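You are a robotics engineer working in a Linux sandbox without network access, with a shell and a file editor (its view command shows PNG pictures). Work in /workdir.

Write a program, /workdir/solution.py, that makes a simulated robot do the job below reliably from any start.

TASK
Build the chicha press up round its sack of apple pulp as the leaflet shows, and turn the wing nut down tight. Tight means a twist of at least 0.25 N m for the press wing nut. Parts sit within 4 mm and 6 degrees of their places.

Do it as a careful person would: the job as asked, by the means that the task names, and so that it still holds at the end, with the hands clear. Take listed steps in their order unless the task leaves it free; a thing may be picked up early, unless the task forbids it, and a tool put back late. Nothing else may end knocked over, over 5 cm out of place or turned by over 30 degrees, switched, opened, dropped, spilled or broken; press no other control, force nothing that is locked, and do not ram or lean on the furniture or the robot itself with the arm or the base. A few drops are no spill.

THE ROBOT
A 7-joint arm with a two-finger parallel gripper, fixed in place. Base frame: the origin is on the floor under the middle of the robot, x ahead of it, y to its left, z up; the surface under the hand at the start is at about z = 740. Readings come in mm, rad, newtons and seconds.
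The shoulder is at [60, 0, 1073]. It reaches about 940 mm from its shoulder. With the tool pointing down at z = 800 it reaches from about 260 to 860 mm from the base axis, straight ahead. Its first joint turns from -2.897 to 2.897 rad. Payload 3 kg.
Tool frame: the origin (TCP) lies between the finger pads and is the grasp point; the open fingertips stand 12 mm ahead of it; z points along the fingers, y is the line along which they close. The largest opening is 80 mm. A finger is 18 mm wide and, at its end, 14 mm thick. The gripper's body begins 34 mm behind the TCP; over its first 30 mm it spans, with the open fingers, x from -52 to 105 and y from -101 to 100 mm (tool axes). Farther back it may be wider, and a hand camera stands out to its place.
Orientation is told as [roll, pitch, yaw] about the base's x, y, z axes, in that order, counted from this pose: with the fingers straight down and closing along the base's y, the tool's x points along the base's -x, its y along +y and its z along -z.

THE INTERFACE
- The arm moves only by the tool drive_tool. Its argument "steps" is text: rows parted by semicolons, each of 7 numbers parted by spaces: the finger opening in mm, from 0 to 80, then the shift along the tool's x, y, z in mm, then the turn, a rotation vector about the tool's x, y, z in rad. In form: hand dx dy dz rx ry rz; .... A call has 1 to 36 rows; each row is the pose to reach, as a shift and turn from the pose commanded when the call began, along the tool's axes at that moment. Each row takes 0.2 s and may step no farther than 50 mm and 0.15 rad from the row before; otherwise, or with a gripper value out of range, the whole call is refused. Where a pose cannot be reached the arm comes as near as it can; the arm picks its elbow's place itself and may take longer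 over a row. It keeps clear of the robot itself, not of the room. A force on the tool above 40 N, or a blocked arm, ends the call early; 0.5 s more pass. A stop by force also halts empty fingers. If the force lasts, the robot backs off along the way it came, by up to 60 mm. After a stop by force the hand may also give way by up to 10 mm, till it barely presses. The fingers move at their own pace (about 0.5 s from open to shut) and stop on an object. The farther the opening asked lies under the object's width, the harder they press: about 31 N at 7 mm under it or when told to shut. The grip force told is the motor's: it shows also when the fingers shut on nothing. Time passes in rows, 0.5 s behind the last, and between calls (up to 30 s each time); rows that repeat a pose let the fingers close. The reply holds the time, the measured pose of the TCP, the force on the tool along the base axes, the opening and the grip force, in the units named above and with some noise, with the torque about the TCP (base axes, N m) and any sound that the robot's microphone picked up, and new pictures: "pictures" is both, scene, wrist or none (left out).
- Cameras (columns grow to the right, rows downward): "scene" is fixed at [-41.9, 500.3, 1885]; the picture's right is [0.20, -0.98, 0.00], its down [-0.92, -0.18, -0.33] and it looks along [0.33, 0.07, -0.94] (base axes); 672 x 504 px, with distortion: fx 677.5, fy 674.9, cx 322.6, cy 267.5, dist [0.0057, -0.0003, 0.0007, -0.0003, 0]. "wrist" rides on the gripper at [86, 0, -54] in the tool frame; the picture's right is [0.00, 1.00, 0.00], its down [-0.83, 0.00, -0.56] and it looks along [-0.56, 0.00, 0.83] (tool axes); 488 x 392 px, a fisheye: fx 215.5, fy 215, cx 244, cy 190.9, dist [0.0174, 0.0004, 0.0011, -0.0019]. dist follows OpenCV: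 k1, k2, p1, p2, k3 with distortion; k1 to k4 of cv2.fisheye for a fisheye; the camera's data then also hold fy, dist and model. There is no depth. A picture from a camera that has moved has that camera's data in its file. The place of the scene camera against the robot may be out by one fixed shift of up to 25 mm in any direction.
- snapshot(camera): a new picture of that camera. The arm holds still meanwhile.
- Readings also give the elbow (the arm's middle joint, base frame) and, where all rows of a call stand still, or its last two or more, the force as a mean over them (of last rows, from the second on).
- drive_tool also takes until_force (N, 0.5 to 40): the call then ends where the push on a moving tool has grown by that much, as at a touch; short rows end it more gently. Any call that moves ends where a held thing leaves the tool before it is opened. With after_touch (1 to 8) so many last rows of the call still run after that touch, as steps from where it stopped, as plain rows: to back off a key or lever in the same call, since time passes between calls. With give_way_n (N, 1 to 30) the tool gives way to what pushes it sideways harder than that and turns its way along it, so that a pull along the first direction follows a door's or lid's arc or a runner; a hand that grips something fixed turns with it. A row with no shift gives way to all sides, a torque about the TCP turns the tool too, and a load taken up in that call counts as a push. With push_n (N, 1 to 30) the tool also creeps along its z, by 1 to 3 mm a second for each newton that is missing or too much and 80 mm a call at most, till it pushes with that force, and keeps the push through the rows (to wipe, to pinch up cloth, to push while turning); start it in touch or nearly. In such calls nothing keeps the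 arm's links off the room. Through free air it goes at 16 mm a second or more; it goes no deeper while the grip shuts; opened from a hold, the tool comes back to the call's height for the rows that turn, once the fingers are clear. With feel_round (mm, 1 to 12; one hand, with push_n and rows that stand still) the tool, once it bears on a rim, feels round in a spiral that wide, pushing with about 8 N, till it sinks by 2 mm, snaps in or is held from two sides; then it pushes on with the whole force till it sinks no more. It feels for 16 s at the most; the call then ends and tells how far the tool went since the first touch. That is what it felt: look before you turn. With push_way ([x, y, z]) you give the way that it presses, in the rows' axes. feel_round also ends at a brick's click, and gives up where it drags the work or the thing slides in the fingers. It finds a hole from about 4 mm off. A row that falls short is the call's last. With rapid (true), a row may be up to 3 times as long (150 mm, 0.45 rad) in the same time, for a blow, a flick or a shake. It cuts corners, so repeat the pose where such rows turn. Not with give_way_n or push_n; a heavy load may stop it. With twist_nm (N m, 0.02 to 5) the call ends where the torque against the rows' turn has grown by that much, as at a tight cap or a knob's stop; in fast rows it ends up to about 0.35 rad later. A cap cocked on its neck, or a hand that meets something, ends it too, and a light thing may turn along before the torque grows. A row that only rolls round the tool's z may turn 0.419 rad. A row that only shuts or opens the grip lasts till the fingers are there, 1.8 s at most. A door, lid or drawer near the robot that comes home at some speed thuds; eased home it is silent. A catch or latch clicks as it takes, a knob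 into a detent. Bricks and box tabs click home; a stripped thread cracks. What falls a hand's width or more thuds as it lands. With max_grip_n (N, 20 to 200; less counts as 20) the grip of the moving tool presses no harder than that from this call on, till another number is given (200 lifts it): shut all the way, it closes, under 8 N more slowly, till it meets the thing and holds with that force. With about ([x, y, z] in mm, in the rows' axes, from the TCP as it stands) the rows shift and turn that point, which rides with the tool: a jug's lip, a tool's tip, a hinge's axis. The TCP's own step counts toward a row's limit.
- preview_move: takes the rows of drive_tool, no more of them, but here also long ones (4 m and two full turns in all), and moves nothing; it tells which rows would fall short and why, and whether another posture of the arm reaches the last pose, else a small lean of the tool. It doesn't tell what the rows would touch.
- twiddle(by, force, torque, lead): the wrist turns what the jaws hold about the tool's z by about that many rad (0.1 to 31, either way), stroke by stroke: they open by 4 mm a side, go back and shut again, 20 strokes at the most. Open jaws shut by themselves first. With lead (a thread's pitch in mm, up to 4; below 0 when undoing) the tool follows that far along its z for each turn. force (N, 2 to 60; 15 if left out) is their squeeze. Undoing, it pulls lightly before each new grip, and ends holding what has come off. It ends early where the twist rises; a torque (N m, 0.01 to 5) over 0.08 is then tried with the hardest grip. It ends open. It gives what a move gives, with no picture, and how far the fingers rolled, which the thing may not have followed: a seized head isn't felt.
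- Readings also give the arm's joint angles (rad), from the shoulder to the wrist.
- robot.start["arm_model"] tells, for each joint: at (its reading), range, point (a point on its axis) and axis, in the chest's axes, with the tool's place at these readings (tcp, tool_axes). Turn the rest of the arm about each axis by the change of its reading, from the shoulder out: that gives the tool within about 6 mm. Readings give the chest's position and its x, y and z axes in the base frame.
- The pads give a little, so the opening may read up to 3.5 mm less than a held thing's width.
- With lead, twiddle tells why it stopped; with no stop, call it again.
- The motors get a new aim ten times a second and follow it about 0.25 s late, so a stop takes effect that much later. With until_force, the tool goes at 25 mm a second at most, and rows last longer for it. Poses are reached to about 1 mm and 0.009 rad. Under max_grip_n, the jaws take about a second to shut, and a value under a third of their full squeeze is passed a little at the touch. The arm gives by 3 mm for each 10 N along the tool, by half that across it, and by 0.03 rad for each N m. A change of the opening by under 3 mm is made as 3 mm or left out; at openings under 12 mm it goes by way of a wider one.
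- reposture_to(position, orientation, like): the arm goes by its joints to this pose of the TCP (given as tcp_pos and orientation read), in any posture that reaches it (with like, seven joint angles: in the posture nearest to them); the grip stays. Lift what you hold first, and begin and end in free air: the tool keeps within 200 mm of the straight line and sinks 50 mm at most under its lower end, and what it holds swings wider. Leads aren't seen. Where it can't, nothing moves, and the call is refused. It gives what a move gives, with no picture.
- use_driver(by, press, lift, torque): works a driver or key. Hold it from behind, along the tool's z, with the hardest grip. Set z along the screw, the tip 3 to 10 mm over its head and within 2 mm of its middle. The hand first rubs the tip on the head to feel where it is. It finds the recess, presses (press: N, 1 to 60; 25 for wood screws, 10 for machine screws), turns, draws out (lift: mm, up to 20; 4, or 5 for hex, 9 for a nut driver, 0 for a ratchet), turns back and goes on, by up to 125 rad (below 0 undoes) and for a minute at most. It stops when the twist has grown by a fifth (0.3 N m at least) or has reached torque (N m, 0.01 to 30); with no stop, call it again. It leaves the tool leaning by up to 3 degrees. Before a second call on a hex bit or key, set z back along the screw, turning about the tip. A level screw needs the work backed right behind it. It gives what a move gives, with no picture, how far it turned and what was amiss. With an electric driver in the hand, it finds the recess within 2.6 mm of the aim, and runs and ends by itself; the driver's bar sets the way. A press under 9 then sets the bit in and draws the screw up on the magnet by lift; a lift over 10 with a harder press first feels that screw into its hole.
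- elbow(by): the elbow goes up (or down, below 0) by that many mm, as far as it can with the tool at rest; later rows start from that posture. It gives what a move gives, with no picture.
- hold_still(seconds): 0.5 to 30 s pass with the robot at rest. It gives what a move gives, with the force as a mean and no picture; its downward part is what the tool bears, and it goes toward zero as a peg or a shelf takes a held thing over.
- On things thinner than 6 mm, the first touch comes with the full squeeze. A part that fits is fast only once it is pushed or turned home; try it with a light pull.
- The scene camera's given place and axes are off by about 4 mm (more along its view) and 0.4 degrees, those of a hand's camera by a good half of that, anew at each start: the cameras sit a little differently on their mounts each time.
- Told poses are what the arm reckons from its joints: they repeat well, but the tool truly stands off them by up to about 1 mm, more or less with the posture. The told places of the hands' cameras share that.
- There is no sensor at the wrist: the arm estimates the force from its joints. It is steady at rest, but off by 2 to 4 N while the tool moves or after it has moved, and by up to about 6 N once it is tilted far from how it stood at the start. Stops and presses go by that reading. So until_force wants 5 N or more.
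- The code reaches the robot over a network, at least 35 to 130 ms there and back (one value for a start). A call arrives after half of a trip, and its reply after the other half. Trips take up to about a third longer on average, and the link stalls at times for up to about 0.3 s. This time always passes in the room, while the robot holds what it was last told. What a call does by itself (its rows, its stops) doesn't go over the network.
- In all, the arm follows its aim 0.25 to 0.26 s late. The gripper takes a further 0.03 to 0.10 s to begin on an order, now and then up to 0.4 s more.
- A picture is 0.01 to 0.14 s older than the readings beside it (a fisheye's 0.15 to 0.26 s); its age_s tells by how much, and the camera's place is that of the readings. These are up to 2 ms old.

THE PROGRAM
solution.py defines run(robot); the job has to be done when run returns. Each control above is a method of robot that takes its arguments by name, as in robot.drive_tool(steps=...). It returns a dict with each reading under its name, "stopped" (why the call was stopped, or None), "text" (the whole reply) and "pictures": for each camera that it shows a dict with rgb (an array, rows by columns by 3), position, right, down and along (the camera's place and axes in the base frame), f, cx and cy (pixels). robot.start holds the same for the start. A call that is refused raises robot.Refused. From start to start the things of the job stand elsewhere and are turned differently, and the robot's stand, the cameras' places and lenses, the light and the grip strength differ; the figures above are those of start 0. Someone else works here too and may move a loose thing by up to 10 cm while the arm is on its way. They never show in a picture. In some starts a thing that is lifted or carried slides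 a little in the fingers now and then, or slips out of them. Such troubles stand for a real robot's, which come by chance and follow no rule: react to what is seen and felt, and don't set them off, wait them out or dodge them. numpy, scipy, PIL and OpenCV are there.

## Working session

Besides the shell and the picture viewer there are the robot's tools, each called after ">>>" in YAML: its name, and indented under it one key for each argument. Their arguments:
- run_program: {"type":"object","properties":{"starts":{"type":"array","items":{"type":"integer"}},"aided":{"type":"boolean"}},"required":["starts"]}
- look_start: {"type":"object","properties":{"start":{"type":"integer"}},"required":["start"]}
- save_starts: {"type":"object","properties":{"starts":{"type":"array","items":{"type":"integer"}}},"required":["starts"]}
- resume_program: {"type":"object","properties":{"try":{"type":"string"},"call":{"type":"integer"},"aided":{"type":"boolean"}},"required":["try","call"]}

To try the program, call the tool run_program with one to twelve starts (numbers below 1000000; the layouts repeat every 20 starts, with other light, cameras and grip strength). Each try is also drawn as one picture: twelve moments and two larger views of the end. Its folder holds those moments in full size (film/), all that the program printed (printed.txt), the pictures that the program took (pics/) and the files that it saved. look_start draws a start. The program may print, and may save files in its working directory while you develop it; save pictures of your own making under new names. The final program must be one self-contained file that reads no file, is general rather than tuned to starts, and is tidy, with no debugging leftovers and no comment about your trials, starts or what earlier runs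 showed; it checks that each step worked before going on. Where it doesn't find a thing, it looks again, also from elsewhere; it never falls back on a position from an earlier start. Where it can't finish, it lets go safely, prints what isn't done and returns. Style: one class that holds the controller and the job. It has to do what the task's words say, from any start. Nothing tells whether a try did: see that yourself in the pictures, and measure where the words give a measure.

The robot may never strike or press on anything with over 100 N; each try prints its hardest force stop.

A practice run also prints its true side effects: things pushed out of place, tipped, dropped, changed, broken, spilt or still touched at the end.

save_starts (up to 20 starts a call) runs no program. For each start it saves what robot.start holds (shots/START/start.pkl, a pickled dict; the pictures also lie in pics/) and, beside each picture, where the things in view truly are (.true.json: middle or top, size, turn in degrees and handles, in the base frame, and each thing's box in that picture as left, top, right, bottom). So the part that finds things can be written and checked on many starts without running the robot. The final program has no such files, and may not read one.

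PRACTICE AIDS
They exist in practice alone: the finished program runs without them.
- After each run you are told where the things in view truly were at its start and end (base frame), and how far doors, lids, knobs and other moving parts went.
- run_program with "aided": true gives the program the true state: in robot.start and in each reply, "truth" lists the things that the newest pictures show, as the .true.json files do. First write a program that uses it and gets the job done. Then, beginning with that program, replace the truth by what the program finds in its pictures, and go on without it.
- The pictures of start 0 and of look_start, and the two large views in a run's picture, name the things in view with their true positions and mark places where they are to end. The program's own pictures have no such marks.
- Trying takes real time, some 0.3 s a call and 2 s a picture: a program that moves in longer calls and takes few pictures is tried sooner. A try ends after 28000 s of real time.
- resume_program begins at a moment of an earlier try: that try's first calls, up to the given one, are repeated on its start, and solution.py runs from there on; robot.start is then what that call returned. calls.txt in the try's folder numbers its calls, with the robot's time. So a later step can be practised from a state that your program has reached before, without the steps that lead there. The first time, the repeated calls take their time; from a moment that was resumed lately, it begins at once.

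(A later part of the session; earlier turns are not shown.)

>>> run_program:
  starts: [65,68,63,70]
  aided: true

```text
start 65: the program ran to its end; ended at 1345 s after 533 calls; force stops 0; side effects: none; picture: runs/023_start65/film.png
truly, at the start (base frame, mm): oak stave middle [3.0, 535.0, 797.0], turned -21.0 degrees; oak stave middle [102.0, 406.0, 797.0], turned 118.0 degrees; oak stave middle [239.0, 462.0, 797.0], turned -124.0 degrees; oak stave middle [386.0, 593.0, 797.0], turned 138.0 degrees; oak stave middle [49.0, 486.0, 797.0], turned 47.0 degrees; oak stave middle [415.0, 551.0, 797.0], turned 123.0 degrees; oak stave middle [191.0, 420.0, 797.0], turned 125.0 degrees; oak stave middle [137.0, 713.0, 756.0], turned 139.0 degrees; oak stave middle [70.0, 592.0, 797.0], turned -73.0 degrees; oak stave middle [288.0, 728.0, 797.0], turned 46.0 degrees; iron hoop middle [769.0, 357.0, 749.0], turned 24.0 degrees; half plate middle [554.0, 300.0, 755.0], turned 136.0 degrees; press block middle [645.0, 499.0, 762.0], turned 151.0 degrees; half plate middle [675.0, 5.0, 755.0], turned 134.0 degrees; press block middle [567.0, 429.0, 762.0], turned -135.0 degrees; thrust washer middle [367.0, 230.0, 746.0], turned -69.0 degrees
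truly, at the end (base frame, mm): oak stave middle [3.0, 535.0, 797.0], turned -21.0 degrees; oak stave middle [102.0, 406.0, 797.0], turned 118.0 degrees; oak stave middle [239.0, 462.0, 797.0], turned -124.0 degrees; oak stave middle [386.0, 593.0, 797.0], turned 138.0 degrees; oak stave middle [49.0, 486.0, 797.0], turned 47.0 degrees; oak stave middle [415.0, 551.0, 797.0], turned 123.0 degrees; oak stave middle [191.0, 420.0, 797.0], turned 125.0 degrees; oak stave middle [137.0, 713.0, 756.0], turned 139.0 degrees; oak stave middle [70.0, 592.0, 797.0], turned -73.0 degrees; oak stave middle [288.0, 728.0, 797.0], turned 46.0 degrees; iron hoop middle [395.0, 422.0, 819.0], turned 76.0 degrees; half plate middle [575.0, 192.0, 755.0], turned -1.0 degrees; press block middle [645.0, 499.0, 762.0], turned 151.0 degrees; half plate middle [675.0, 5.0, 755.0], turned 134.0 degrees; press block middle [475.0, 97.0, 762.0], turned -179.0 degrees; thrust washer middle [512.0, 26.0, 746.0], turned -82.0 degrees

start 68: the program ran to its end; ended at 1420 s after 529 calls; force stops 0; side effects: none; picture: runs/023_start68/film.png
truly, at the start (base frame, mm): oak stave middle [238.0, 519.0, 797.0], turned -82.0 degrees; oak stave middle [378.0, 761.0, 797.0], turned 3.0 degrees; oak stave middle [266.0, 339.0, 797.0], turned -51.0 degrees; oak stave middle [37.0, 542.0, 797.0], turned 85.0 degrees; oak stave middle [380.0, 665.0, 797.0], turned 93.0 degrees; oak stave middle [284.0, 772.0, 797.0], turned -129.0 degrees; oak stave middle [323.0, 804.0, 797.0], turned 16.0 degrees; oak stave middle [154.0, 420.0, 797.0], turned 169.0 degrees; oak stave middle [59.0, 653.0, 797.0], turned 42.0 degrees; oak stave middle [134.0, 725.0, 797.0], turned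 148.0 degrees; iron hoop middle [698.0, 242.0, 749.0], turned 39.0 degrees; half plate middle [475.0, 185.0, 755.0], turned 36.0 degrees; press block middle [626.0, 545.0, 762.0], turned 141.0 degrees; half plate middle [571.0, 111.0, 755.0], turned -55.0 degrees; press block middle [636.0, 408.0, 762.0], turned 71.0 degrees; thrust washer middle [301.0, 397.0, 746.0], turned -82.0 degrees
truly, at the end (base frame, mm): oak stave middle [599.0, 299.0, 745.0], turned -112.0 degrees; oak stave middle [378.0, 761.0, 797.0], turned 3.0 degrees; oak stave middle [266.0, 339.0, 797.0], turned -51.0 degrees; oak stave middle [37.0, 542.0, 797.0], turned 85.0 degrees; oak stave middle [376.0, 274.0, 797.0], turned 109.0 degrees; oak stave middle [284.0, 772.0, 797.0], turned -129.0 degrees; oak stave middle [323.0, 804.0, 797.0], turned 16.0 degrees; oak stave middle [154.0, 420.0, 797.0], turned 169.0 degrees; oak stave middle [59.0, 653.0, 797.0], turned 42.0 degrees; oak stave middle [134.0, 725.0, 797.0], turned 148.0 degrees; iron hoop middle [623.0, 176.0, 749.0], turned -128.0 degrees; half plate middle [510.0, 261.0, 755.0], turned -40.0 degrees; press block middle [617.0, 171.0, 751.0], turned -160.0 degrees; half plate middle [550.0, 96.0, 755.0], turned -57.0 degrees; press block middle [636.0, 408.0, 762.0], turned 71.0 degrees; thrust washer middle [301.0, 397.0, 746.0], turned -82.0 degrees

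start 63: the program ran to its end; ended at 1487 s after 630 calls; force stops 0; side effects: none; picture: runs/023_start63/film.png
truly, at the start (base frame, mm): oak stave middle [271.0, 569.0, 797.0], turned 157.0 degrees; oak stave middle [424.0, 367.0, 797.0], turned -166.0 degrees; oak stave middle [642.0, 562.0, 797.0], turned -4.0 degrees; oak stave middle [256.0, 492.0, 797.0], turned 133.0 degrees; oak stave middle [637.0, 398.0, 797.0], turned 19.0 degrees; oak stave middle [254.0, 357.0, 797.0], turned 106.0 degrees; oak stave middle [240.0, 294.0, 797.0], turned -81.0 degrees; oak stave middle [265.0, 534.0, 797.0], turned 3.0 degrees; oak stave middle [334.0, 369.0, 797.0], turned -162.0 degrees; oak stave middle [406.0, 567.0, 797.0], turned 173.0 degrees; iron hoop middle [475.0, -158.0, 749.0], turned -79.0 degrees; half plate middle [464.0, 70.0, 755.0], turned -26.0 degrees; press block middle [693.0, -26.0, 762.0], turned 163.0 degrees; half plate middle [294.0, -238.0, 755.0], turned 84.0 degrees; press block middle [604.0, 97.0, 762.0], turned 138.0 degrees; thrust washer middle [321.0, 289.0, 746.0], turned 4.0 degrees
truly, at the end (base frame, mm): oak stave middle [296.0, 628.0, 745.0], turned 157.0 degrees; oak stave middle [418.0, 266.0, 846.0], turned 56.0 degrees; oak stave middle [544.0, 220.0, 847.0], turned 90.0 degrees; oak stave middle [531.0, 257.0, 847.0], turned -54.0 degrees; oak stave middle [802.0, 246.0, 745.0], turned 58.0 degrees; oak stave middle [531.0, 183.0, 847.0], turned 54.0 degrees; oak stave middle [500.0, 280.0, 847.0], turned -18.0 degrees; oak stave middle [415.0, 199.0, 843.0], turned -76.0 degrees; oak stave middle [460.0, 280.0, 847.0], turned 18.0 degrees; oak stave middle [433.0, 253.0, 865.0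], turned -123.0 degrees; iron hoop middle [475.0, -158.0, 749.0], turned -79.0 degrees; half plate middle [464.0, 70.0, 755.0], turned -26.0 degrees; press block middle [693.0, -26.0, 762.0], turned 163.0 degrees; half plate middle [294.0, -238.0, 755.0], turned 84.0 degrees; press block middle [629.0, 77.0, 751.0], turned -3.0 degrees; thrust washer middle [321.0, 289.0, 746.0], turned 4.0 degrees

start 70: the program ran to its end; ended at 1393 s after 607 calls; force stops 0; side effects: none; picture: runs/023_start70/film.png
truly, at the start (base frame, mm): oak stave middle [340.0, 385.0, 797.0], turned -76.0 degrees; oak stave middle [626.0, 532.0, 797.0], turned 166.0 degrees; oak stave middle [388.0, 357.0, 797.0], turned -21.0 degrees; oak stave middle [355.0, 230.0, 797.0], turned -150.0 degrees; oak stave middle [298.0, 320.0, 797.0], turned 142.0 degrees; oak stave middle [299.0, 229.0, 797.0], turned 102.0 degrees; oak stave middle [653.0, 412.0, 797.0], turned 72.0 degrees; oak stave middle [342.0, 325.0, 797.0], turned -87.0 degrees; oak stave middle [540.0, 636.0, 797.0], turned -111.0 degrees; oak stave middle [683.0, 238.0, 756.0], turned 78.0 degrees; iron hoop middle [575.0, -114.0, 749.0], turned -92.0 degrees; half plate middle [355.0, 35.0, 755.0], turned 6.0 degrees; press block middle [653.0, 171.0, 762.0], turned 106.0 degrees; half plate middle [361.0, -203.0, 755.0], turned -20.0 degrees; press block middle [721.0, 65.0, 762.0], turned 42.0 degrees; thrust washer middle [528.0, 42.0, 746.0], turned 36.0 degrees
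truly, at the end (base frame, mm): oak stave middle [500.0, 331.0, 847.0], turned -18.0 degrees; oak stave middle [547.0, 270.0, 848.0], turned -90.0 degrees; oak stave middle [427.0, 68.0, 745.0], turned 86.0 degrees; oak stave middle [461.0, 330.0, 847.0], turned -162.0 degrees; oak stave middle [531.0, 307.0, 847.0], turned 126.0 degrees; oak stave middle [659.0, 365.0, 745.0], turned -136.0 degrees; oak stave middle [659.0, 471.0, 745.0], turned 166.0 degrees; oak stave middle [596.0, 390.0, 757.0], turned -145.0 degrees; oak stave middle [531.0, 233.0, 847.0], turned -126.0 degrees; oak stave middle [303.0, 178.0, 745.0], turned -162.0 degrees; iron hoop middle [575.0, -114.0, 749.0], turned -92.0 degrees; half plate middle [352.0, 31.0, 755.0], turned 7.0 degrees; press block middle [664.0, 168.0, 762.0], turned 110.0 degrees; half plate middle [361.0, -203.0, 755.0], turned -20.0 degrees; press block middle [721.0, 65.0, 762.0], turned 42.0 degrees; thrust washer middle [528.0, 42.0, 746.0], turned 37.0 degrees
```

```bash
cd /workdir; ls; ls runs | tail -12; for s in 65 68; do echo ==== $s; grep -nE "DROP|RECOVER|UNKNOWN|RESULT|LOST|PICK|SHOVE|trouble|Trace|Error" runs/023_start$s/log.txt | cut -c1-220 | head -90; done
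```

```text
base.pkl
build.sh
cam.py
col.py
dev_a.py
dev_b.py
dev_c.py
dev_d1.py
dev_drop.py
dev_log.py
dev_nut.py
dev_survey.py
ed.py
explib.py
m1.py
m2.py
m3.py
meas.py
o1.txt
o2.txt
off.py
old_survey_solution.py
ortho.py
pics
runs
shots
sol_off.py
solution.py
src
src_bak1
src_bak2
start0
t1.py
t10.py
t11.py
t12.py
t13.py
t14.py
t15.py
t16.py
t17.py
t18.py
t19.py
t2.py
t20.py
t21.py
t22.py
t23.py
t24.py
t25.py
t26.py
t27.py
t3.py
t4.py
t5.py
t6.py
t7.py
t8.py
t9.py
v
018_start17
019_start17
020_start17
021_start17
022_start49
022_start53
022_start54
022_start56
023_start63
023_start65
023_start68
023_start70
==== 65
7:   UNKNOWN stave (array([137., 713., 756.]), 'press frame', array([ -23.3, -386.3,   16. ]), 139.0, 90)
12:   UNKNOWN stave (array([137., 713., 756.]), 'press frame', array([ -23.3, -386.3,   16. ]), 139.0, 90)
17:PICK plate [553.3 300.5 755.5] tip 89 cost 6.3 w14 open 27 tilt 45/45 drop 0 call 57 t 155.8 cpu 43
22:DROP plate flip at [596.  204.5 843.7] call 73
24:RECOVER held True 0.0 at [608.  205.7 876.7] call 75
28:   UNKNOWN plate (array([675.,   5., 755.]), 'press frame', array([100.7, 494.2,  15. ]), 134.0, 0)
31:PICK plate [599.4 279.3 769.8] tip 39 cost 22.2 w12 open 25 tilt 38/63 drop 0 call 86 t 226.2 cpu 47
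40:   UNKNOWN plate (array([675.,   5., 755.]), 'press frame', array([100.7, 494.2,  15. ]), 134.0, 0)
42:PICK plate [623.6 259.4 759. ] tip 55 cost 16.3 w12 open 38 tilt 25/35 drop 0 call 112 t 282.3 cpu 51
52:   UNKNOWN plate (array([675.,   5., 755.]), 'press frame', array([100.7, 494.2,  15. ]), 134.0, 0)
54:RESULT plate OK tries 2 call 138 t 334.8
55:PICK hoop [768.2 358.7 749.5] tip 89 cost 5.2 w18 open 31 tilt 40/50 drop 0 call 138 t 334.8 cpu 56
61:DROP hoop flip at [554.7  84.7 860.2] call 149
63:RECOVER held True 6.1 at [512.3  30.4 861.9] call 151
68:   UNKNOWN plate (array([675.,   5., 755.]), 'press frame', array([100.7, 494.2,  15. ]), 134.0, 0)
69:   UNKNOWN hoop (array([492.,  71., 834.]), 'press frame', array([182.7, 317.8,  94. ]), -45.0, 82)
70:   UNKNOWN hoop (array([550.,  50., 834.]), 'press frame', array([156.8, 373.8,  94. ]), -141.0, 86)
71:   UNKNOWN hoop (array([531.,  -8., 835.]), 'press frame', array([211.4, 401.1,  95. ]), 125.0, 87)
72:   UNKNOWN hoop (array([472.,  13., 836.]), 'press frame', array([238. , 344.4,  96. ]), 31.0, 87)
84:   UNKNOWN plate (array([675.,   5., 755.]), 'press frame', array([100.7, 494.2,  15. ]), 134.0, 0)
85:   UNKNOWN hoop (array([388., 456., 942.]), 'press frame', array([-17.5, -27.1, 202. ]), 4.0, 86)
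86:   UNKNOWN hoop (array([395., 422., 819.]), 'press frame', array([ 1.7,  1.8, 79. ]), 76.0, 0)
88:  trouble: no hoop is to be found
89:RECOVER held False 79.9 at [378.6 426.1 964.6] call 194
101:   UNKNOWN plate (array([675.,   5., 755.]), 'press frame', array([100.7, 494.2,  15. ]), 134.0, 0)
102:   UNKNOWN hoop (array([395., 422., 819.]), 'press frame', array([ 1.7,  1.8, 79. ]), 76.0, 0)
117:   UNKNOWN plate (array([675.,   5., 755.]), 'press frame', array([100.7, 494.2,  15. ]), 134.0, 0)
118:   UNKNOWN hoop (array([395., 422., 819.]), 'press frame', array([ 1.7,  1.8, 79. ]), 76.0, 0)
120:  trouble: the hoop can be neither taken nor pushed free
121:RECOVER held False 79.9 at [355.4 698.5 889.6] call 239
127:   UNKNOWN plate (array([675.,   5., 755.]), 'press frame', array([100.7, 494.2,  15. ]), 134.0, 0)
128:   UNKNOWN hoop (array([395., 422., 819.]), 'press frame', array([ 1.7,  1.8, 79. ]), 76.0, 0)
131:  trouble: the hoop can be neither taken nor pushed free
132:RECOVER held False 79.9 at [ 342.7  674.8 1049.2] call 250
136:   UNKNOWN plate (array([675.,   5., 755.]), 'press frame', array([100.7, 494.2,  15. ]), 134.0, 0)
137:   UNKNOWN hoop (array([395., 422., 819.]), 'press frame', array([ 1.7,  1.8, 79. ]), 76.0, 0)
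140:  trouble: the hoop can be neither taken nor pushed free
141:RESULT hoop FAILED tries 7 call 261 t 623.9
142:PICK nut [395.5  84.4 754. ] tip 89 cost 19.0 w13 open 26 tilt 48/42 drop 0 call 261 t 623.9 cpu 85
148:  trouble: the fingers did not close on the nut
149:RECOVER held False 26.6 at [431.   63.6 760.1] call 271
155:   UNKNOWN plate (array([675.,   5., 755.]), 'press frame', array([100.7, 494.2,  15. ]), 134.0, 0)
156:   UNKNOWN hoop (array([395., 422., 819.]), 'press frame', array([ 1.7,  1.8, 79. ]), 76.0, 0)
157:RESULT nut OK tries 0 call 280 t 670.6
160:PICK plate [596.2 215.2 755.5] tip 89 cost 7.3 w14 open 27 tilt 30/60 drop 0 call 282 t 676.4 cpu 87
165:DROP plate flip at [595.  204.7 853.7] call 293
167:RECOVER held True 0.0 at [603.  198.5 833.3] call 295
171:   UNKNOWN plate (array([675.,   5., 755.]), 'press frame', array([100.7, 494.2,  15. ]), 134.0, 0)
172:   UNKNOWN hoop (array([395., 422., 819.]), 'press frame', array([ 1.7,  1.8, 79. ]), 76.0, 0)
173:PICK plate [646.6 219.3 759.3] tip 39 cost 22.7 w12 open 38 tilt 51/63 drop 0 call 304 t 724.0 cpu 90
195:   UNKNOWN plate (array([675.,   5., 755.]), 'press frame', array([100.7, 494.2,  15. ]), 134.0, 0)
196:   UNKNOWN hoop (array([395., 422., 819.]), 'press frame', array([ 1.7,  1.8, 79. ]), 76.0, 0)
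198:RESULT plate OK tries 1 call 332 t 788.4
199:PICK washer [367.  229.7 746. ] tip 60 cost 3.2 w56 open 69 tilt 20/40 drop 0 call 332 t 788.4 cpu 96
204:DROP washer flip at [535.4  65.5 810. ] call 341
206:RECOVER held True 0.0 at [535.2  72.1 816.3] call 343
210:   UNKNOWN plate (array([675.,   5., 755.]), 'press frame', array([100.7, 494.2,  15. ]), 134.0, 0)
211:   UNKNOWN hoop (array([395., 422., 819.]), 'press frame', array([ 1.7,  1.8, 79. ]), 76.0, 0)
212:RESULT washer OK tries 0 call 353 t 838.1
213:PICK block [565.5 430.4 762.5] tip 60 cost 2.2 w22 open 35 tilt 30/30 drop 0 call 353 t 838.1 cpu 98
219:DROP block flip at [475.  145.3 839.1] call 364
221:RECOVER held True 0.0 at [474.9 156.3 845. ] call 366
226:   UNKNOWN block (array([645., 499., 762.]), 'press frame', array([-229. ,  125.1,   22. ]), 151.0, 0)
227:   UNKNOWN plate (array([675.,   5., 755.]), 'press frame', array([100.7, 494.2,  15. ]), 134.0, 0)
228:   UNKNOWN hoop (array([395., 422., 819.]), 'press frame', array([ 1.7,  1.8, 79. ]), 76.0, 0)
229:RESULT block OK tries 0 call 376 t 886.3
230:PICK nut [395.2  84.9 754. ] tip 89 cost 21.4 w36 open 49 tilt 45/55 drop 0 call 376 t 886.3 cpu 101
235:DROP nut flip at [576.1 284.  857.1] call 387
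237:RECOVER held True 0.0 at [587.9 283.2 867.2] call 389
241:   UNKNOWN block (array([645., 499., 762.]), 'press frame', array([-229. ,  125.1,   22. ]), 151.0, 0)
242:   UNKNOWN plate (array([675.,   5., 755.]), 'press frame', array([100.7, 494.2,  15. ]), 134.0, 0)
243:   UNKNOWN hoop (array([395., 422., 819.]), 'press frame', array([ 1.7,  1.8, 79. ]), 76.0, 0)
246:  trouble: the nut can be neither taken nor pushed free
247:RECOVER held False 79.9 at [ 586.3  283.6 1050.3] call 401
251:   UNKNOWN block (array([645., 499., 762.]), 'press frame', array([-229. ,  125.1,   22. ]), 151.0, 0)
252:   UNKNOWN plate (array([675.,   5., 755.]), 'press frame', array([100.7, 494.2,  15. ]), 134.0, 0)
253:   UNKNOWN hoop (array([395., 422., 819.]), 'press frame', array([ 1.7,  1.8, 79. ]), 76.0, 0)
256:  trouble: the nut can be neither taken nor pushed free
257:RECOVER held False 79.9 at [ 590.5  283.8 1048.9] call 412
261:   UNKNOWN block (array([645., 499., 762.]), 'press frame', array([-229. ,  125.1,   22. ]), 151.0, 0)
262:   UNKNOWN plate (array([675.,   5., 755.]), 'press frame', array([100.7, 494.2,  15. ]), 134.0, 0)
263:   UNKNOWN hoop (array([395., 422., 819.]), 'press frame', array([ 1.7,  1.8, 79. ]), 76.0, 0)
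266:  trouble: the nut can be neither taken nor pushed free
267:RECOVER held False 79.9 at [ 587.6  285.2 1049.9] call 423
271:   UNKNOWN block (array([645., 499., 762.]), 'press frame', array([-229. ,  125.1,   22. ]), 151.0, 0)
272:   UNKNOWN plate (array([675.,   5., 755.]), 'press frame', array([100.7, 494.2,  15. ]), 134.0, 0)
273:   UNKNOWN hoop (array([395., 422., 819.]), 'press frame', array([ 1.7,  1.8, 79. ]), 76.0, 0)
276:  trouble: the nut can be neither taken nor pushed free
277:RESULT nut FAILED tries 7 call 434 t 1100.6
278:PICK plate [612.5 163.6 755.5] tip 89 cost 7.4 w14 open 27 tilt 30/60 drop 0 call 434 t 1100.6 cpu 316
==== 68
5:   UNKNOWN stave (array([238., 519., 797.]), 'press frame', array([  91.6, -130.6,   57. ]), -82.0, 0)
6:   UNKNOWN stave (array([266., 339., 797.]), 'press frame', array([201.8,  14.5,  57. ]), -51.0, 0)
7:   UNKNOWN stave (array([ 37., 542., 797.]), 'press frame', array([ 214.5, -291.3,   57. ]), 85.0, 0)
8:   UNKNOWN stave (array([154., 420., 797.]), 'press frame', array([ 221.2, -122.4,   57. ]), 169.0, 0)
9:   UNKNOWN stave (array([ 59., 653., 797.]), 'press frame', array([ 119.3, -352.5,   57. ]), 42.0, 0)
10:   UNKNOWN stave (array([134., 725., 797.]), 'press frame', array([  15.4, -348.4,   57. ]), 148.0, 0)
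11:   UNKNOWN plate (array([475., 185., 755.]), 'press frame', array([167.6, 271.8,  15. ]), 36.0, 0)
12:   UNKNOWN plate (array([571., 111., 755.]), 'press frame', array([154.3, 392.3,  15. ]), -55.0, 0)
15:   UNKNOWN stave (array([238., 519., 797.]), 'press frame', array([  91.6, -130.6,   57. ]), -82.0, 0)
16:   UNKNOWN stave (array([266., 339., 797.]), 'press frame', array([201.8,  14.5,  57. ]), -51.0, 0)
17:   UNKNOWN stave (array([ 37., 542., 797.]), 'press frame', array([ 214.5, -291.3,   57. ]), 85.0, 0)
18:   UNKNOWN stave (array([154., 420., 797.]), 'press frame', array([ 221.2, -122.4,   57. ]), 169.0, 0)
19:   UNKNOWN stave (array([ 59., 653., 797.]), 'press frame', array([ 119.3, -352.5,   57. ]), 42.0, 0)
20:   UNKNOWN stave (array([134., 725., 797.]), 'press frame', array([  15.4, -348.4,   57. ]), 148.0, 0)
21:   UNKNOWN plate (array([475., 185., 755.]), 'press frame', array([167.6, 271.8,  15. ]), 36.0, 0)
22:   UNKNOWN plate (array([571., 111., 755.]), 'press frame', array([154.3, 392.3,  15. ]), -55.0, 0)
26:   UNKNOWN stave (array([238., 519., 797.]), 'press frame', array([  91.6, -130.6,   57. ]), -82.0, 0)
27:   UNKNOWN stave (array([266., 339., 797.]), 'press frame', array([201.8,  14.5,  57. ]), -51.0, 0)
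28:   UNKNOWN stave (array([ 37., 542., 797.]), 'press frame', array([ 214.5, -291.3,   57. ]), 85.0, 0)
29:   UNKNOWN stave (array([154., 420., 797.]), 'press frame', array([ 221.2, -122.4,   57. ]), 169.0, 0)
30:   UNKNOWN stave (array([ 59., 653., 797.]), 'press frame', array([ 119.3, -352.5,   57. ]), 42.0, 0)
31:   UNKNOWN stave (array([134., 725., 797.]), 'press frame', array([  15.4, -348.4,   57. ]), 148.0, 0)
32:   UNKNOWN plate (array([475., 185., 755.]), 'press frame', array([167.6, 271.8,  15. ]), 36.0, 0)
33:   UNKNOWN plate (array([571., 111., 755.]), 'press frame', array([154.3, 392.3,  15. ]), -55.0, 0)
39:   UNKNOWN stave (array([238., 519., 797.]), 'press frame', array([  91.6, -130.6,   57. ]), -82.0, 0)
40:   UNKNOWN stave (array([266., 339., 797.]), 'press frame', array([201.8,  14.5,  57. ]), -51.0, 0)
41:   UNKNOWN stave (array([ 37., 542., 797.]), 'press frame', array([ 214.5, -291.3,   57. ]), 85.0, 0)
42:   UNKNOWN stave (array([154., 420., 797.]), 'press frame', array([ 221.2, -122.4,   57. ]), 169.0, 0)
43:   UNKNOWN stave (array([ 59., 653., 797.]), 'press frame', array([ 119.3, -352.5,   57. ]), 42.0, 0)
44:   UNKNOWN stave (array([134., 725., 797.]), 'press frame', array([  15.4, -348.4,   57. ]), 148.0, 0)
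45:   UNKNOWN plate (array([475., 185., 755.]), 'press frame', array([167.6, 271.8,  15. ]), 36.0, 0)
46:   UNKNOWN plate (array([571., 111., 755.]), 'press frame', array([154.3, 392.3,  15. ]), -55.0, 0)
51:   UNKNOWN stave (array([238., 519., 797.]), 'press frame', array([  91.6, -130.6,   57. ]), -82.0, 0)
52:   UNKNOWN stave (array([266., 339., 797.]), 'press frame', array([201.8,  14.5,  57. ]), -51.0, 0)
53:   UNKNOWN stave (array([ 37., 542., 797.]), 'press frame', array([ 214.5, -291.3,   57. ]), 85.0, 0)
54:   UNKNOWN stave (array([154., 420., 797.]), 'press frame', array([ 221.2, -122.4,   57. ]), 169.0, 0)
55:   UNKNOWN stave (array([ 59., 653., 797.]), 'press frame', array([ 119.3, -352.5,   57. ]), 42.0, 0)
56:   UNKNOWN stave (array([134., 725., 797.]), 'press frame', array([  15.4, -348.4,   57. ]), 148.0, 0)
57:   UNKNOWN plate (array([475., 185., 755.]), 'press frame', array([167.6, 271.8,  15. ]), 36.0, 0)
58:   UNKNOWN plate (array([571., 111., 755.]), 'press frame', array([154.3, 392.3,  15. ]), -55.0, 0)
63:   UNKNOWN stave (array([238., 519., 797.]), 'press frame', array([  91.6, -130.6,   57. ]), -82.0, 0)
64:   UNKNOWN stave (array([266., 339., 797.]), 'press frame', array([201.8,  14.5,  57. ]), -51.0, 0)
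65:   UNKNOWN stave (array([ 37., 542., 797.]), 'press frame', array([ 214.5, -291.3,   57. ]), 85.0, 0)
66:   UNKNOWN stave (array([154., 420., 797.]), 'press frame', array([ 221.2, -122.4,   57. ]), 169.0, 0)
67:   UNKNOWN stave (array([ 59., 653., 797.]), 'press frame', array([ 119.3, -352.5,   57. ]), 42.0, 0)
68:   UNKNOWN stave (array([134., 725., 797.]), 'press frame', array([  15.4, -348.4,   57. ]), 148.0, 0)
69:   UNKNOWN plate (array([475., 185., 755.]), 'press frame', array([167.6, 271.8,  15. ]), 36.0, 0)
70:   UNKNOWN plate (array([571., 111., 755.]), 'press frame', array([154.3, 392.3,  15. ]), -55.0, 0)
74:   UNKNOWN stave (array([238., 519., 797.]), 'press frame', array([  91.6, -130.6,   57. ]), -82.0, 0)
75:   UNKNOWN stave (array([266., 339., 797.]), 'press frame', array([201.8,  14.5,  57. ]), -51.0, 0)
76:   UNKNOWN stave (array([ 37., 542., 797.]), 'press frame', array([ 214.5, -291.3,   57. ]), 85.0, 0)
77:   UNKNOWN stave (array([154., 420., 797.]), 'press frame', array([ 221.2, -122.4,   57. ]), 169.0, 0)
78:   UNKNOWN plate (array([475., 185., 755.]), 'press frame', array([167.6, 271.8,  15. ]), 36.0, 0)
79:   UNKNOWN plate (array([571., 111., 755.]), 'press frame', array([154.3, 392.3,  15. ]), -55.0, 0)
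80:   UNKNOWN washer (array([301., 397., 746.]), 'press frame', array([135.7,  -0.6,   6. ]), -82.0, 0)
84:   UNKNOWN stave (array([266., 339., 797.]), 'press frame', array([201.8,  14.5,  57. ]), -51.0, 0)
85:   UNKNOWN stave (array([ 37., 542., 797.]), 'press frame', array([ 214.5, -291.3,   57. ]), 85.0, 0)
86:   UNKNOWN plate (array([475., 185., 755.]), 'press frame', array([167.6, 271.8,  15. ]), 36.0, 0)
87:   UNKNOWN plate (array([571., 111., 755.]), 'press frame', array([154.3, 392.3,  15. ]), -55.0, 0)
88:   UNKNOWN washer (array([301., 397., 746.]), 'press frame', array([135.7,  -0.6,   6. ]), -82.0, 0)
94:   UNKNOWN stave (array([266., 339., 797.]), 'press frame', array([201.8,  14.5,  57. ]), -51.0, 0)
95:   UNKNOWN stave (array([ 37., 542., 797.]), 'press frame', array([ 214.5, -291.3,   57. ]), 85.0, 0)
96:   UNKNOWN plate (array([571., 111., 755.]), 'press frame', array([154.3, 392.3,  15. ]), -55.0, 0)
97:   UNKNOWN washer (array([301., 397., 746.]), 'press frame', array([135.7,  -0.6,   6. ]), -82.0, 0)
102:   UNKNOWN stave (array([266., 339., 797.]), 'press frame', array([201.8,  14.5,  57. ]), -51.0, 0)
103:   UNKNOWN stave (array([ 37., 542., 797.]), 'press frame', array([ 214.5, -291.3,   57. ]), 85.0, 0)
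104:   UNKNOWN plate (array([571., 111., 755.]), 'press frame', array([154.3, 392.3,  15. ]), -55.0, 0)
105:   UNKNOWN washer (array([301., 397., 746.]), 'press frame', array([135.7,  -0.6,   6. ]), -82.0, 0)
110:PICK nut [520.7 338.3 754. ] tip 89 cost 19.5 w36 open 49 tilt 45/48 drop 0 call 116 t 343.4 cpu 113
115:DROP nut flip at [536.2 315.  861.3] call 127
117:RECOVER held True 0.0 at [540.8 309.  873. ] call 129
120:   UNKNOWN stave (array([266., 339., 797.]), 'press frame', array([201.8,  14.5,  57. ]), -51.0, 0)
121:   UNKNOWN stave (array([ 37., 542., 797.]), 'press frame', array([ 214.5, -291.3,   57. ]), 85.0, 0)
122:   UNKNOWN plate (array([571., 111., 755.]), 'press frame', array([154.3, 392.3,  15. ]), -55.0, 0)
123:   UNKNOWN washer (array([301., 397., 746.]), 'press frame', array([135.7,  -0.6,   6. ]), -82.0, 0)
124:PICK nut [501.8 448.1 754. ] tip 89 cost 23.7 w36 open 49 tilt 30/66 drop 0 call 139 t 392.6 cpu 152
128:  trouble: the nut is not where it was
129:RECOVER held False 48.7 at [508.1 444.7 845.6] call 143
137:   UNKNOWN stave (array([266., 339., 797.]), 'press frame', array([201.8,  14.5,  57. ]), -51.0, 0)
138:   UNKNOWN stave (array([ 37., 542., 797.]), 'press frame', array([ 214.5, -291.3,   57. ]), 85.0, 0)
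139:   UNKNOWN plate (array([571., 111., 755.]), 'press frame', array([154.3, 392.3,  15. ]), -55.0, 0)
140:   UNKNOWN washer (array([301., 397., 746.]), 'press frame', array([135.7,  -0.6,   6. ]), -82.0, 0)
143:PICK stave [358.6 600.7 831.8] park cost 13.7 w32 open 45 tilt 42/60 drop 0 call 162 t 486.6 cpu 233
146:  trouble: the stave is not where it was
147:RECOVER held False 44.8 at [419.6 600.  923.4] call 164
151:   UNKNOWN stave (array([266., 339., 797.]), 'press frame', array([201.8,  14.5,  57. ]), -51.0, 0)
152:   UNKNOWN stave (array([ 37., 542., 797.]), 'press frame', array([ 214.5, -291.3,   57. ]), 85.0, 0)
153:   UNKNOWN stave (array([154., 420., 797.]), 'press frame', array([ 221.2, -122.4,   57. ]), 169.0, 0)
154:   UNKNOWN plate (array([571., 111., 755.]), 'press frame', array([154.3, 392.3,  15. ]), -55.0, 0)
155:   UNKNOWN washer (array([301., 397., 746.]), 'press frame', array([135.7,  -0.6,   6. ]), -82.0, 0)
```

```bash
cd /workdir; wc -l src/*.py
```

```text
  319 src/00_head.py
  206 src/10_arm.py
  268 src/20_vision.py
  197 src/30_search.py
  260 src/40_plan.py
  136 src/45_survey.py
  379 src/50_job.py
 1765 total
```

```bash
cd /workdir; for s in 68 63 70; do echo ==== $s; grep -nE "DROP|RESULT|LOST|PICK|SHOVE|trouble|Trace|Error" runs/023_start$s/log.txt | cut -c1-130 | sed 's/cost.*call/call/' | head -90; done
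```

```text
==== 68
110:PICK nut [520.7 338.3 754. ] tip 89 call 116 t 343.4 cpu 113
115:DROP nut flip at [536.2 315.  861.3] call 127
124:PICK nut [501.8 448.1 754. ] tip 89 call 139 t 392.6 cpu 152
128:  trouble: the nut is not where it was
143:PICK stave [358.6 600.7 831.8] park call 162 t 486.6 cpu 233
146:  trouble: the stave is not where it was
157:PICK stave [240.3 517.  797.5] park call 183 t 572.7 cpu 322
166:PICK stave [378.4 667.4 797.5] park call 199 t 633.8 cpu 394
175:PICK stave [256.3 666.5 793.6] park call 215 t 690.5 cpu 463
178:  trouble: the stave is not where it was
179:RESULT nut FAILED tries 7 call 217 t 726.0
180:PICK plate [474.4 184.  755.5] tip 89 call 217 t 726.0 cpu 463
185:DROP plate flip at [475.3 213.8 826.4] call 226
230:PICK plate [413.4 222.1 768.2] tip 55 call 296 t 916.6 cpu 489
249:RESULT plate OK tries 1 call 321 t 969.2
250:PICK hoop [698.9 239.5 754. ] tip 89 call 321 t 969.2 cpu 496
257:DROP hoop flip at [695.5 193.6 862.3] call 332
271:PICK hoop [657.4  67.6 749.5] tip 70 call 345 t 1031.0 cpu 499
276:  trouble: the fingers met something on their way to the hoop
287:PICK hoop [657.5  68.4 749.5] tip 70 call 363 t 1074.0 cpu 501
292:  trouble: the fingers met something on their way to the hoop
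299:PICK hoop [657.1  71.2 749.5] tip 70 call 379 t 1113.6 cpu 502
304:  trouble: the fingers met something on their way to the hoop
312:PICK hoop [658.1  70.6 749.5] tip 70 call 397 t 1158.1 cpu 504
339:RESULT hoop OK tries 7 call 426 t 1223.8
342:PICK plate [494.7 222.9 755.5] tip 89 call 428 t 1237.4 cpu 515
347:DROP plate flip at [455.7 215.2 854.2] call 440
354:RESULT plate OK tries 0 call 451 t 1288.2
355:PICK block [626.1 544.2 762.5] tip 60 call 451 t 1288.2 cpu 523
360:DROP block flip at [616.6 173.9 823.4] call 461
370:PICK block [586.9 149.1 751. ] park call 473 t 1342.6 cpu 529
410:  trouble: the block sticks 7 mm above its place
411:RESULT block FAILED tries 1 call 524 t 1406.2
==== 63
15:PICK stave [424.3 367.7 797.5]  call 50 t 137.4 cpu 39
20:DROP stave at [ 49.1 -77.6 193.5] row 29/34 tilt 0.45 call 63
22:  trouble: dev drop
27:PICK stave [334.1 369.7 797.5]  call 82 t 209.3 cpu 47
39:RESULT stave OK tries 3 call 102 t 252.0
40:PICK stave [637.1 398.8 797.5]  call 102 t 252.0 cpu 53
45:DROP stave at [-21.9 -65.3 231.9] row 9/12 tilt 0.05 call 113
48:  trouble: dev drop
56:PICK stave [240.4 294.4 797.5]  call 156 t 374.8 cpu 71
67:RESULT stave OK tries 3 call 174 t 413.3
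68:PICK stave [254.1 357.7 797.5]  call 174 t 413.3 cpu 76
73:DROP stave at [ 221.4 -134.9  105.8] row 17/38 tilt 0.12 call 185
75:  trouble: dev drop
79:PICK stave [256.3 492.7 797.5]  call 197 t 461.3 cpu 83
91:RESULT stave OK tries 3 call 215 t 501.6
92:PICK stave [406.  567.6 797.5]  call 215 t 501.6 cpu 88
97:DROP stave at [-55.9 -36.7 261.9] row 19/23 tilt 0.22 call 226
100:  trouble: dev drop
106:PICK stave [641.9 562.7 797.5]  call 245 t 566.8 cpu 98
117:RESULT stave OK tries 3 call 263 t 605.8
118:PICK stave [265.2 534.3 797.5]  call 263 t 605.8 cpu 102
123:DROP stave at [ 202.6 -334.5  213.6] row 4/20 tilt 0.41 call 273
125:  trouble: dev drop
135:PICK stave [247.5 429.9 745.5]  call 287 t 659.2 cpu 106
146:RESULT stave OK tries 3 call 305 t 693.5
147:PICK stave [378.  307.7 745.5] park call 305 t 693.5 cpu 111
156:PICK stave [580.  -39.4 797.5]  call 320 t 728.4 cpu 117
160:  trouble: the stave is not where it was
170:PICK stave [597.  108.5 756. ]  call 333 t 767.8 cpu 122
175:DROP stave at [  3.1 -10.7 317.7] row 31/36 tilt 0.24 call 346
178:  trouble: dev drop
211:PICK stave [571.9 -18.9 745.5] park call 405 t 951.5 cpu 164
233:PICK stave [580.  -39.4 797.5]  call 463 t 1103.5 cpu 192
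263:  trouble: a stave does not sit in its place
273:RESULT stave FAILED tries 8 call 532 t 1226.8
274:LOST 1
275:PICK stave [426.9 261.2 869.7]  call 532 t 1226.8 cpu 209
278:  trouble: the stave is not where it was
319:PICK stave [412.1 629.2 745.5]  call 612 t 1441.5 cpu 260
325:DROP stave at [ 69.8  -6.5 229.8] row 39/41 tilt 0.39 call 624
327:  trouble: dev drop
328:RESULT stave FAILED tries 3 call 626 t 1475.7
329:LOST 2
==== 70
22:PICK stave [389.  357.7 797.5]  call 51 t 132.3 cpu 43
27:DROP stave at [ 62.9 -84.6 162.5] row 8/15 tilt 0.19 call 63
29:  trouble: dev drop
34:PICK stave [356.1 231.  797.5]  call 83 t 201.2 cpu 53
46:RESULT stave OK tries 3 call 100 t 238.0
47:PICK stave [343.  325.7 797.5]  call 100 t 238.0 cpu 59
52:DROP stave at [-24.1 -71.  258.5] row 24/26 tilt 0.14 call 112
54:  trouble: dev drop
59:PICK stave [487.6 344.5 854.6] park call 132 t 307.9 cpu 76
70:PICK stave [341.  385.6 797.5]  call 152 t 360.1 cpu 82
81:RESULT stave OK tries 4 call 170 t 394.2
82:PICK stave [300.1 229.9 797.5]  call 170 t 394.2 cpu 86
87:DROP stave at [-49.2 -46.2 263.3] row 10/12 tilt 0.12 call 181
90:  trouble: dev drop
95:PICK stave [299.  320.6 797.5]  call 200 t 456.4 cpu 98
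108:RESULT stave OK tries 3 call 218 t 491.4
109:PICK stave [640.8  30.7 797.5]  call 218 t 491.4 cpu 102
114:DROP stave at [-93.8  -1.4 236.4] row 24/28 tilt 0.41 call 231
117:  trouble: dev drop
132:PICK stave [627.1 532.9 797.5]  call 252 t 568.2 cpu 111
143:RESULT stave OK tries 3 call 274 t 606.2
144:PICK stave [541.  636.9 797.5]  call 274 t 606.2 cpu 116
149:DROP stave at [-57.6   5.2 260.6] row 32/36 tilt 0.24 call 287
152:  trouble: dev drop
157:PICK stave [519.9 144.1 756. ]  call 306 t 678.9 cpu 123
183:  trouble: the stave sticks 35 mm above its place
193:PICK stave [640.8  30.7 797.5]  call 387 t 797.9 cpu 133
204:RESULT stave OK tries 5 call 406 t 834.0
205:PICK stave [422.7 457.  773.3]  call 406 t 834.0 cpu 136
211:DROP stave at [ 55.1 -52.3 262. ] row 27/30 tilt 0.22 call 417
214:  trouble: dev drop
219:PICK stave [684.6 238.5 756. ] park call 436 t 899.9 cpu 148
230:PICK stave [640.8  30.7 756. ]  call 455 t 941.8 cpu 151
243:RESULT stave OK tries 4 call 482 t 997.1
244:PICK stave [276.7 452.1 745.5] park call 482 t 997.1 cpu 160
253:PICK stave [640.8  30.7 745.5] park call 498 t 1034.0 cpu 171
266:PICK stave [640.8  30.7 797.5]  call 517 t 1080.5 cpu 176
271:DROP stave at [ 11.7  50.8 315.5] row 24/30 tilt 0.38 call 529
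273:  trouble: dev drop
279:SHOVE stave [580.8 386.1 756. ] [ 38.6 -10.4   0. ] tilt 23 call 548 cpu 219
286:PICK stave [601.5 393.3 748.2] park call 565 t 1215.7 cpu 228
289:  trouble: the stave is not where it was
294:PICK stave [601.  393.8 747.4] park call 577 t 1255.0 cpu 240
298:  trouble: the stave is not where it was
299:RESULT stave FAILED tries 8 call 582 t 1279.0
300:LOST 1
301:SHOVE stave [669.6 375.7 754.4] [  -0. -110.    0.] tilt 0 call 582 cpu 267
307:  trouble: the stave can be neither taken nor pushed free
313:RESULT stave FAILED tries 3 call 606 t 1390.8
```

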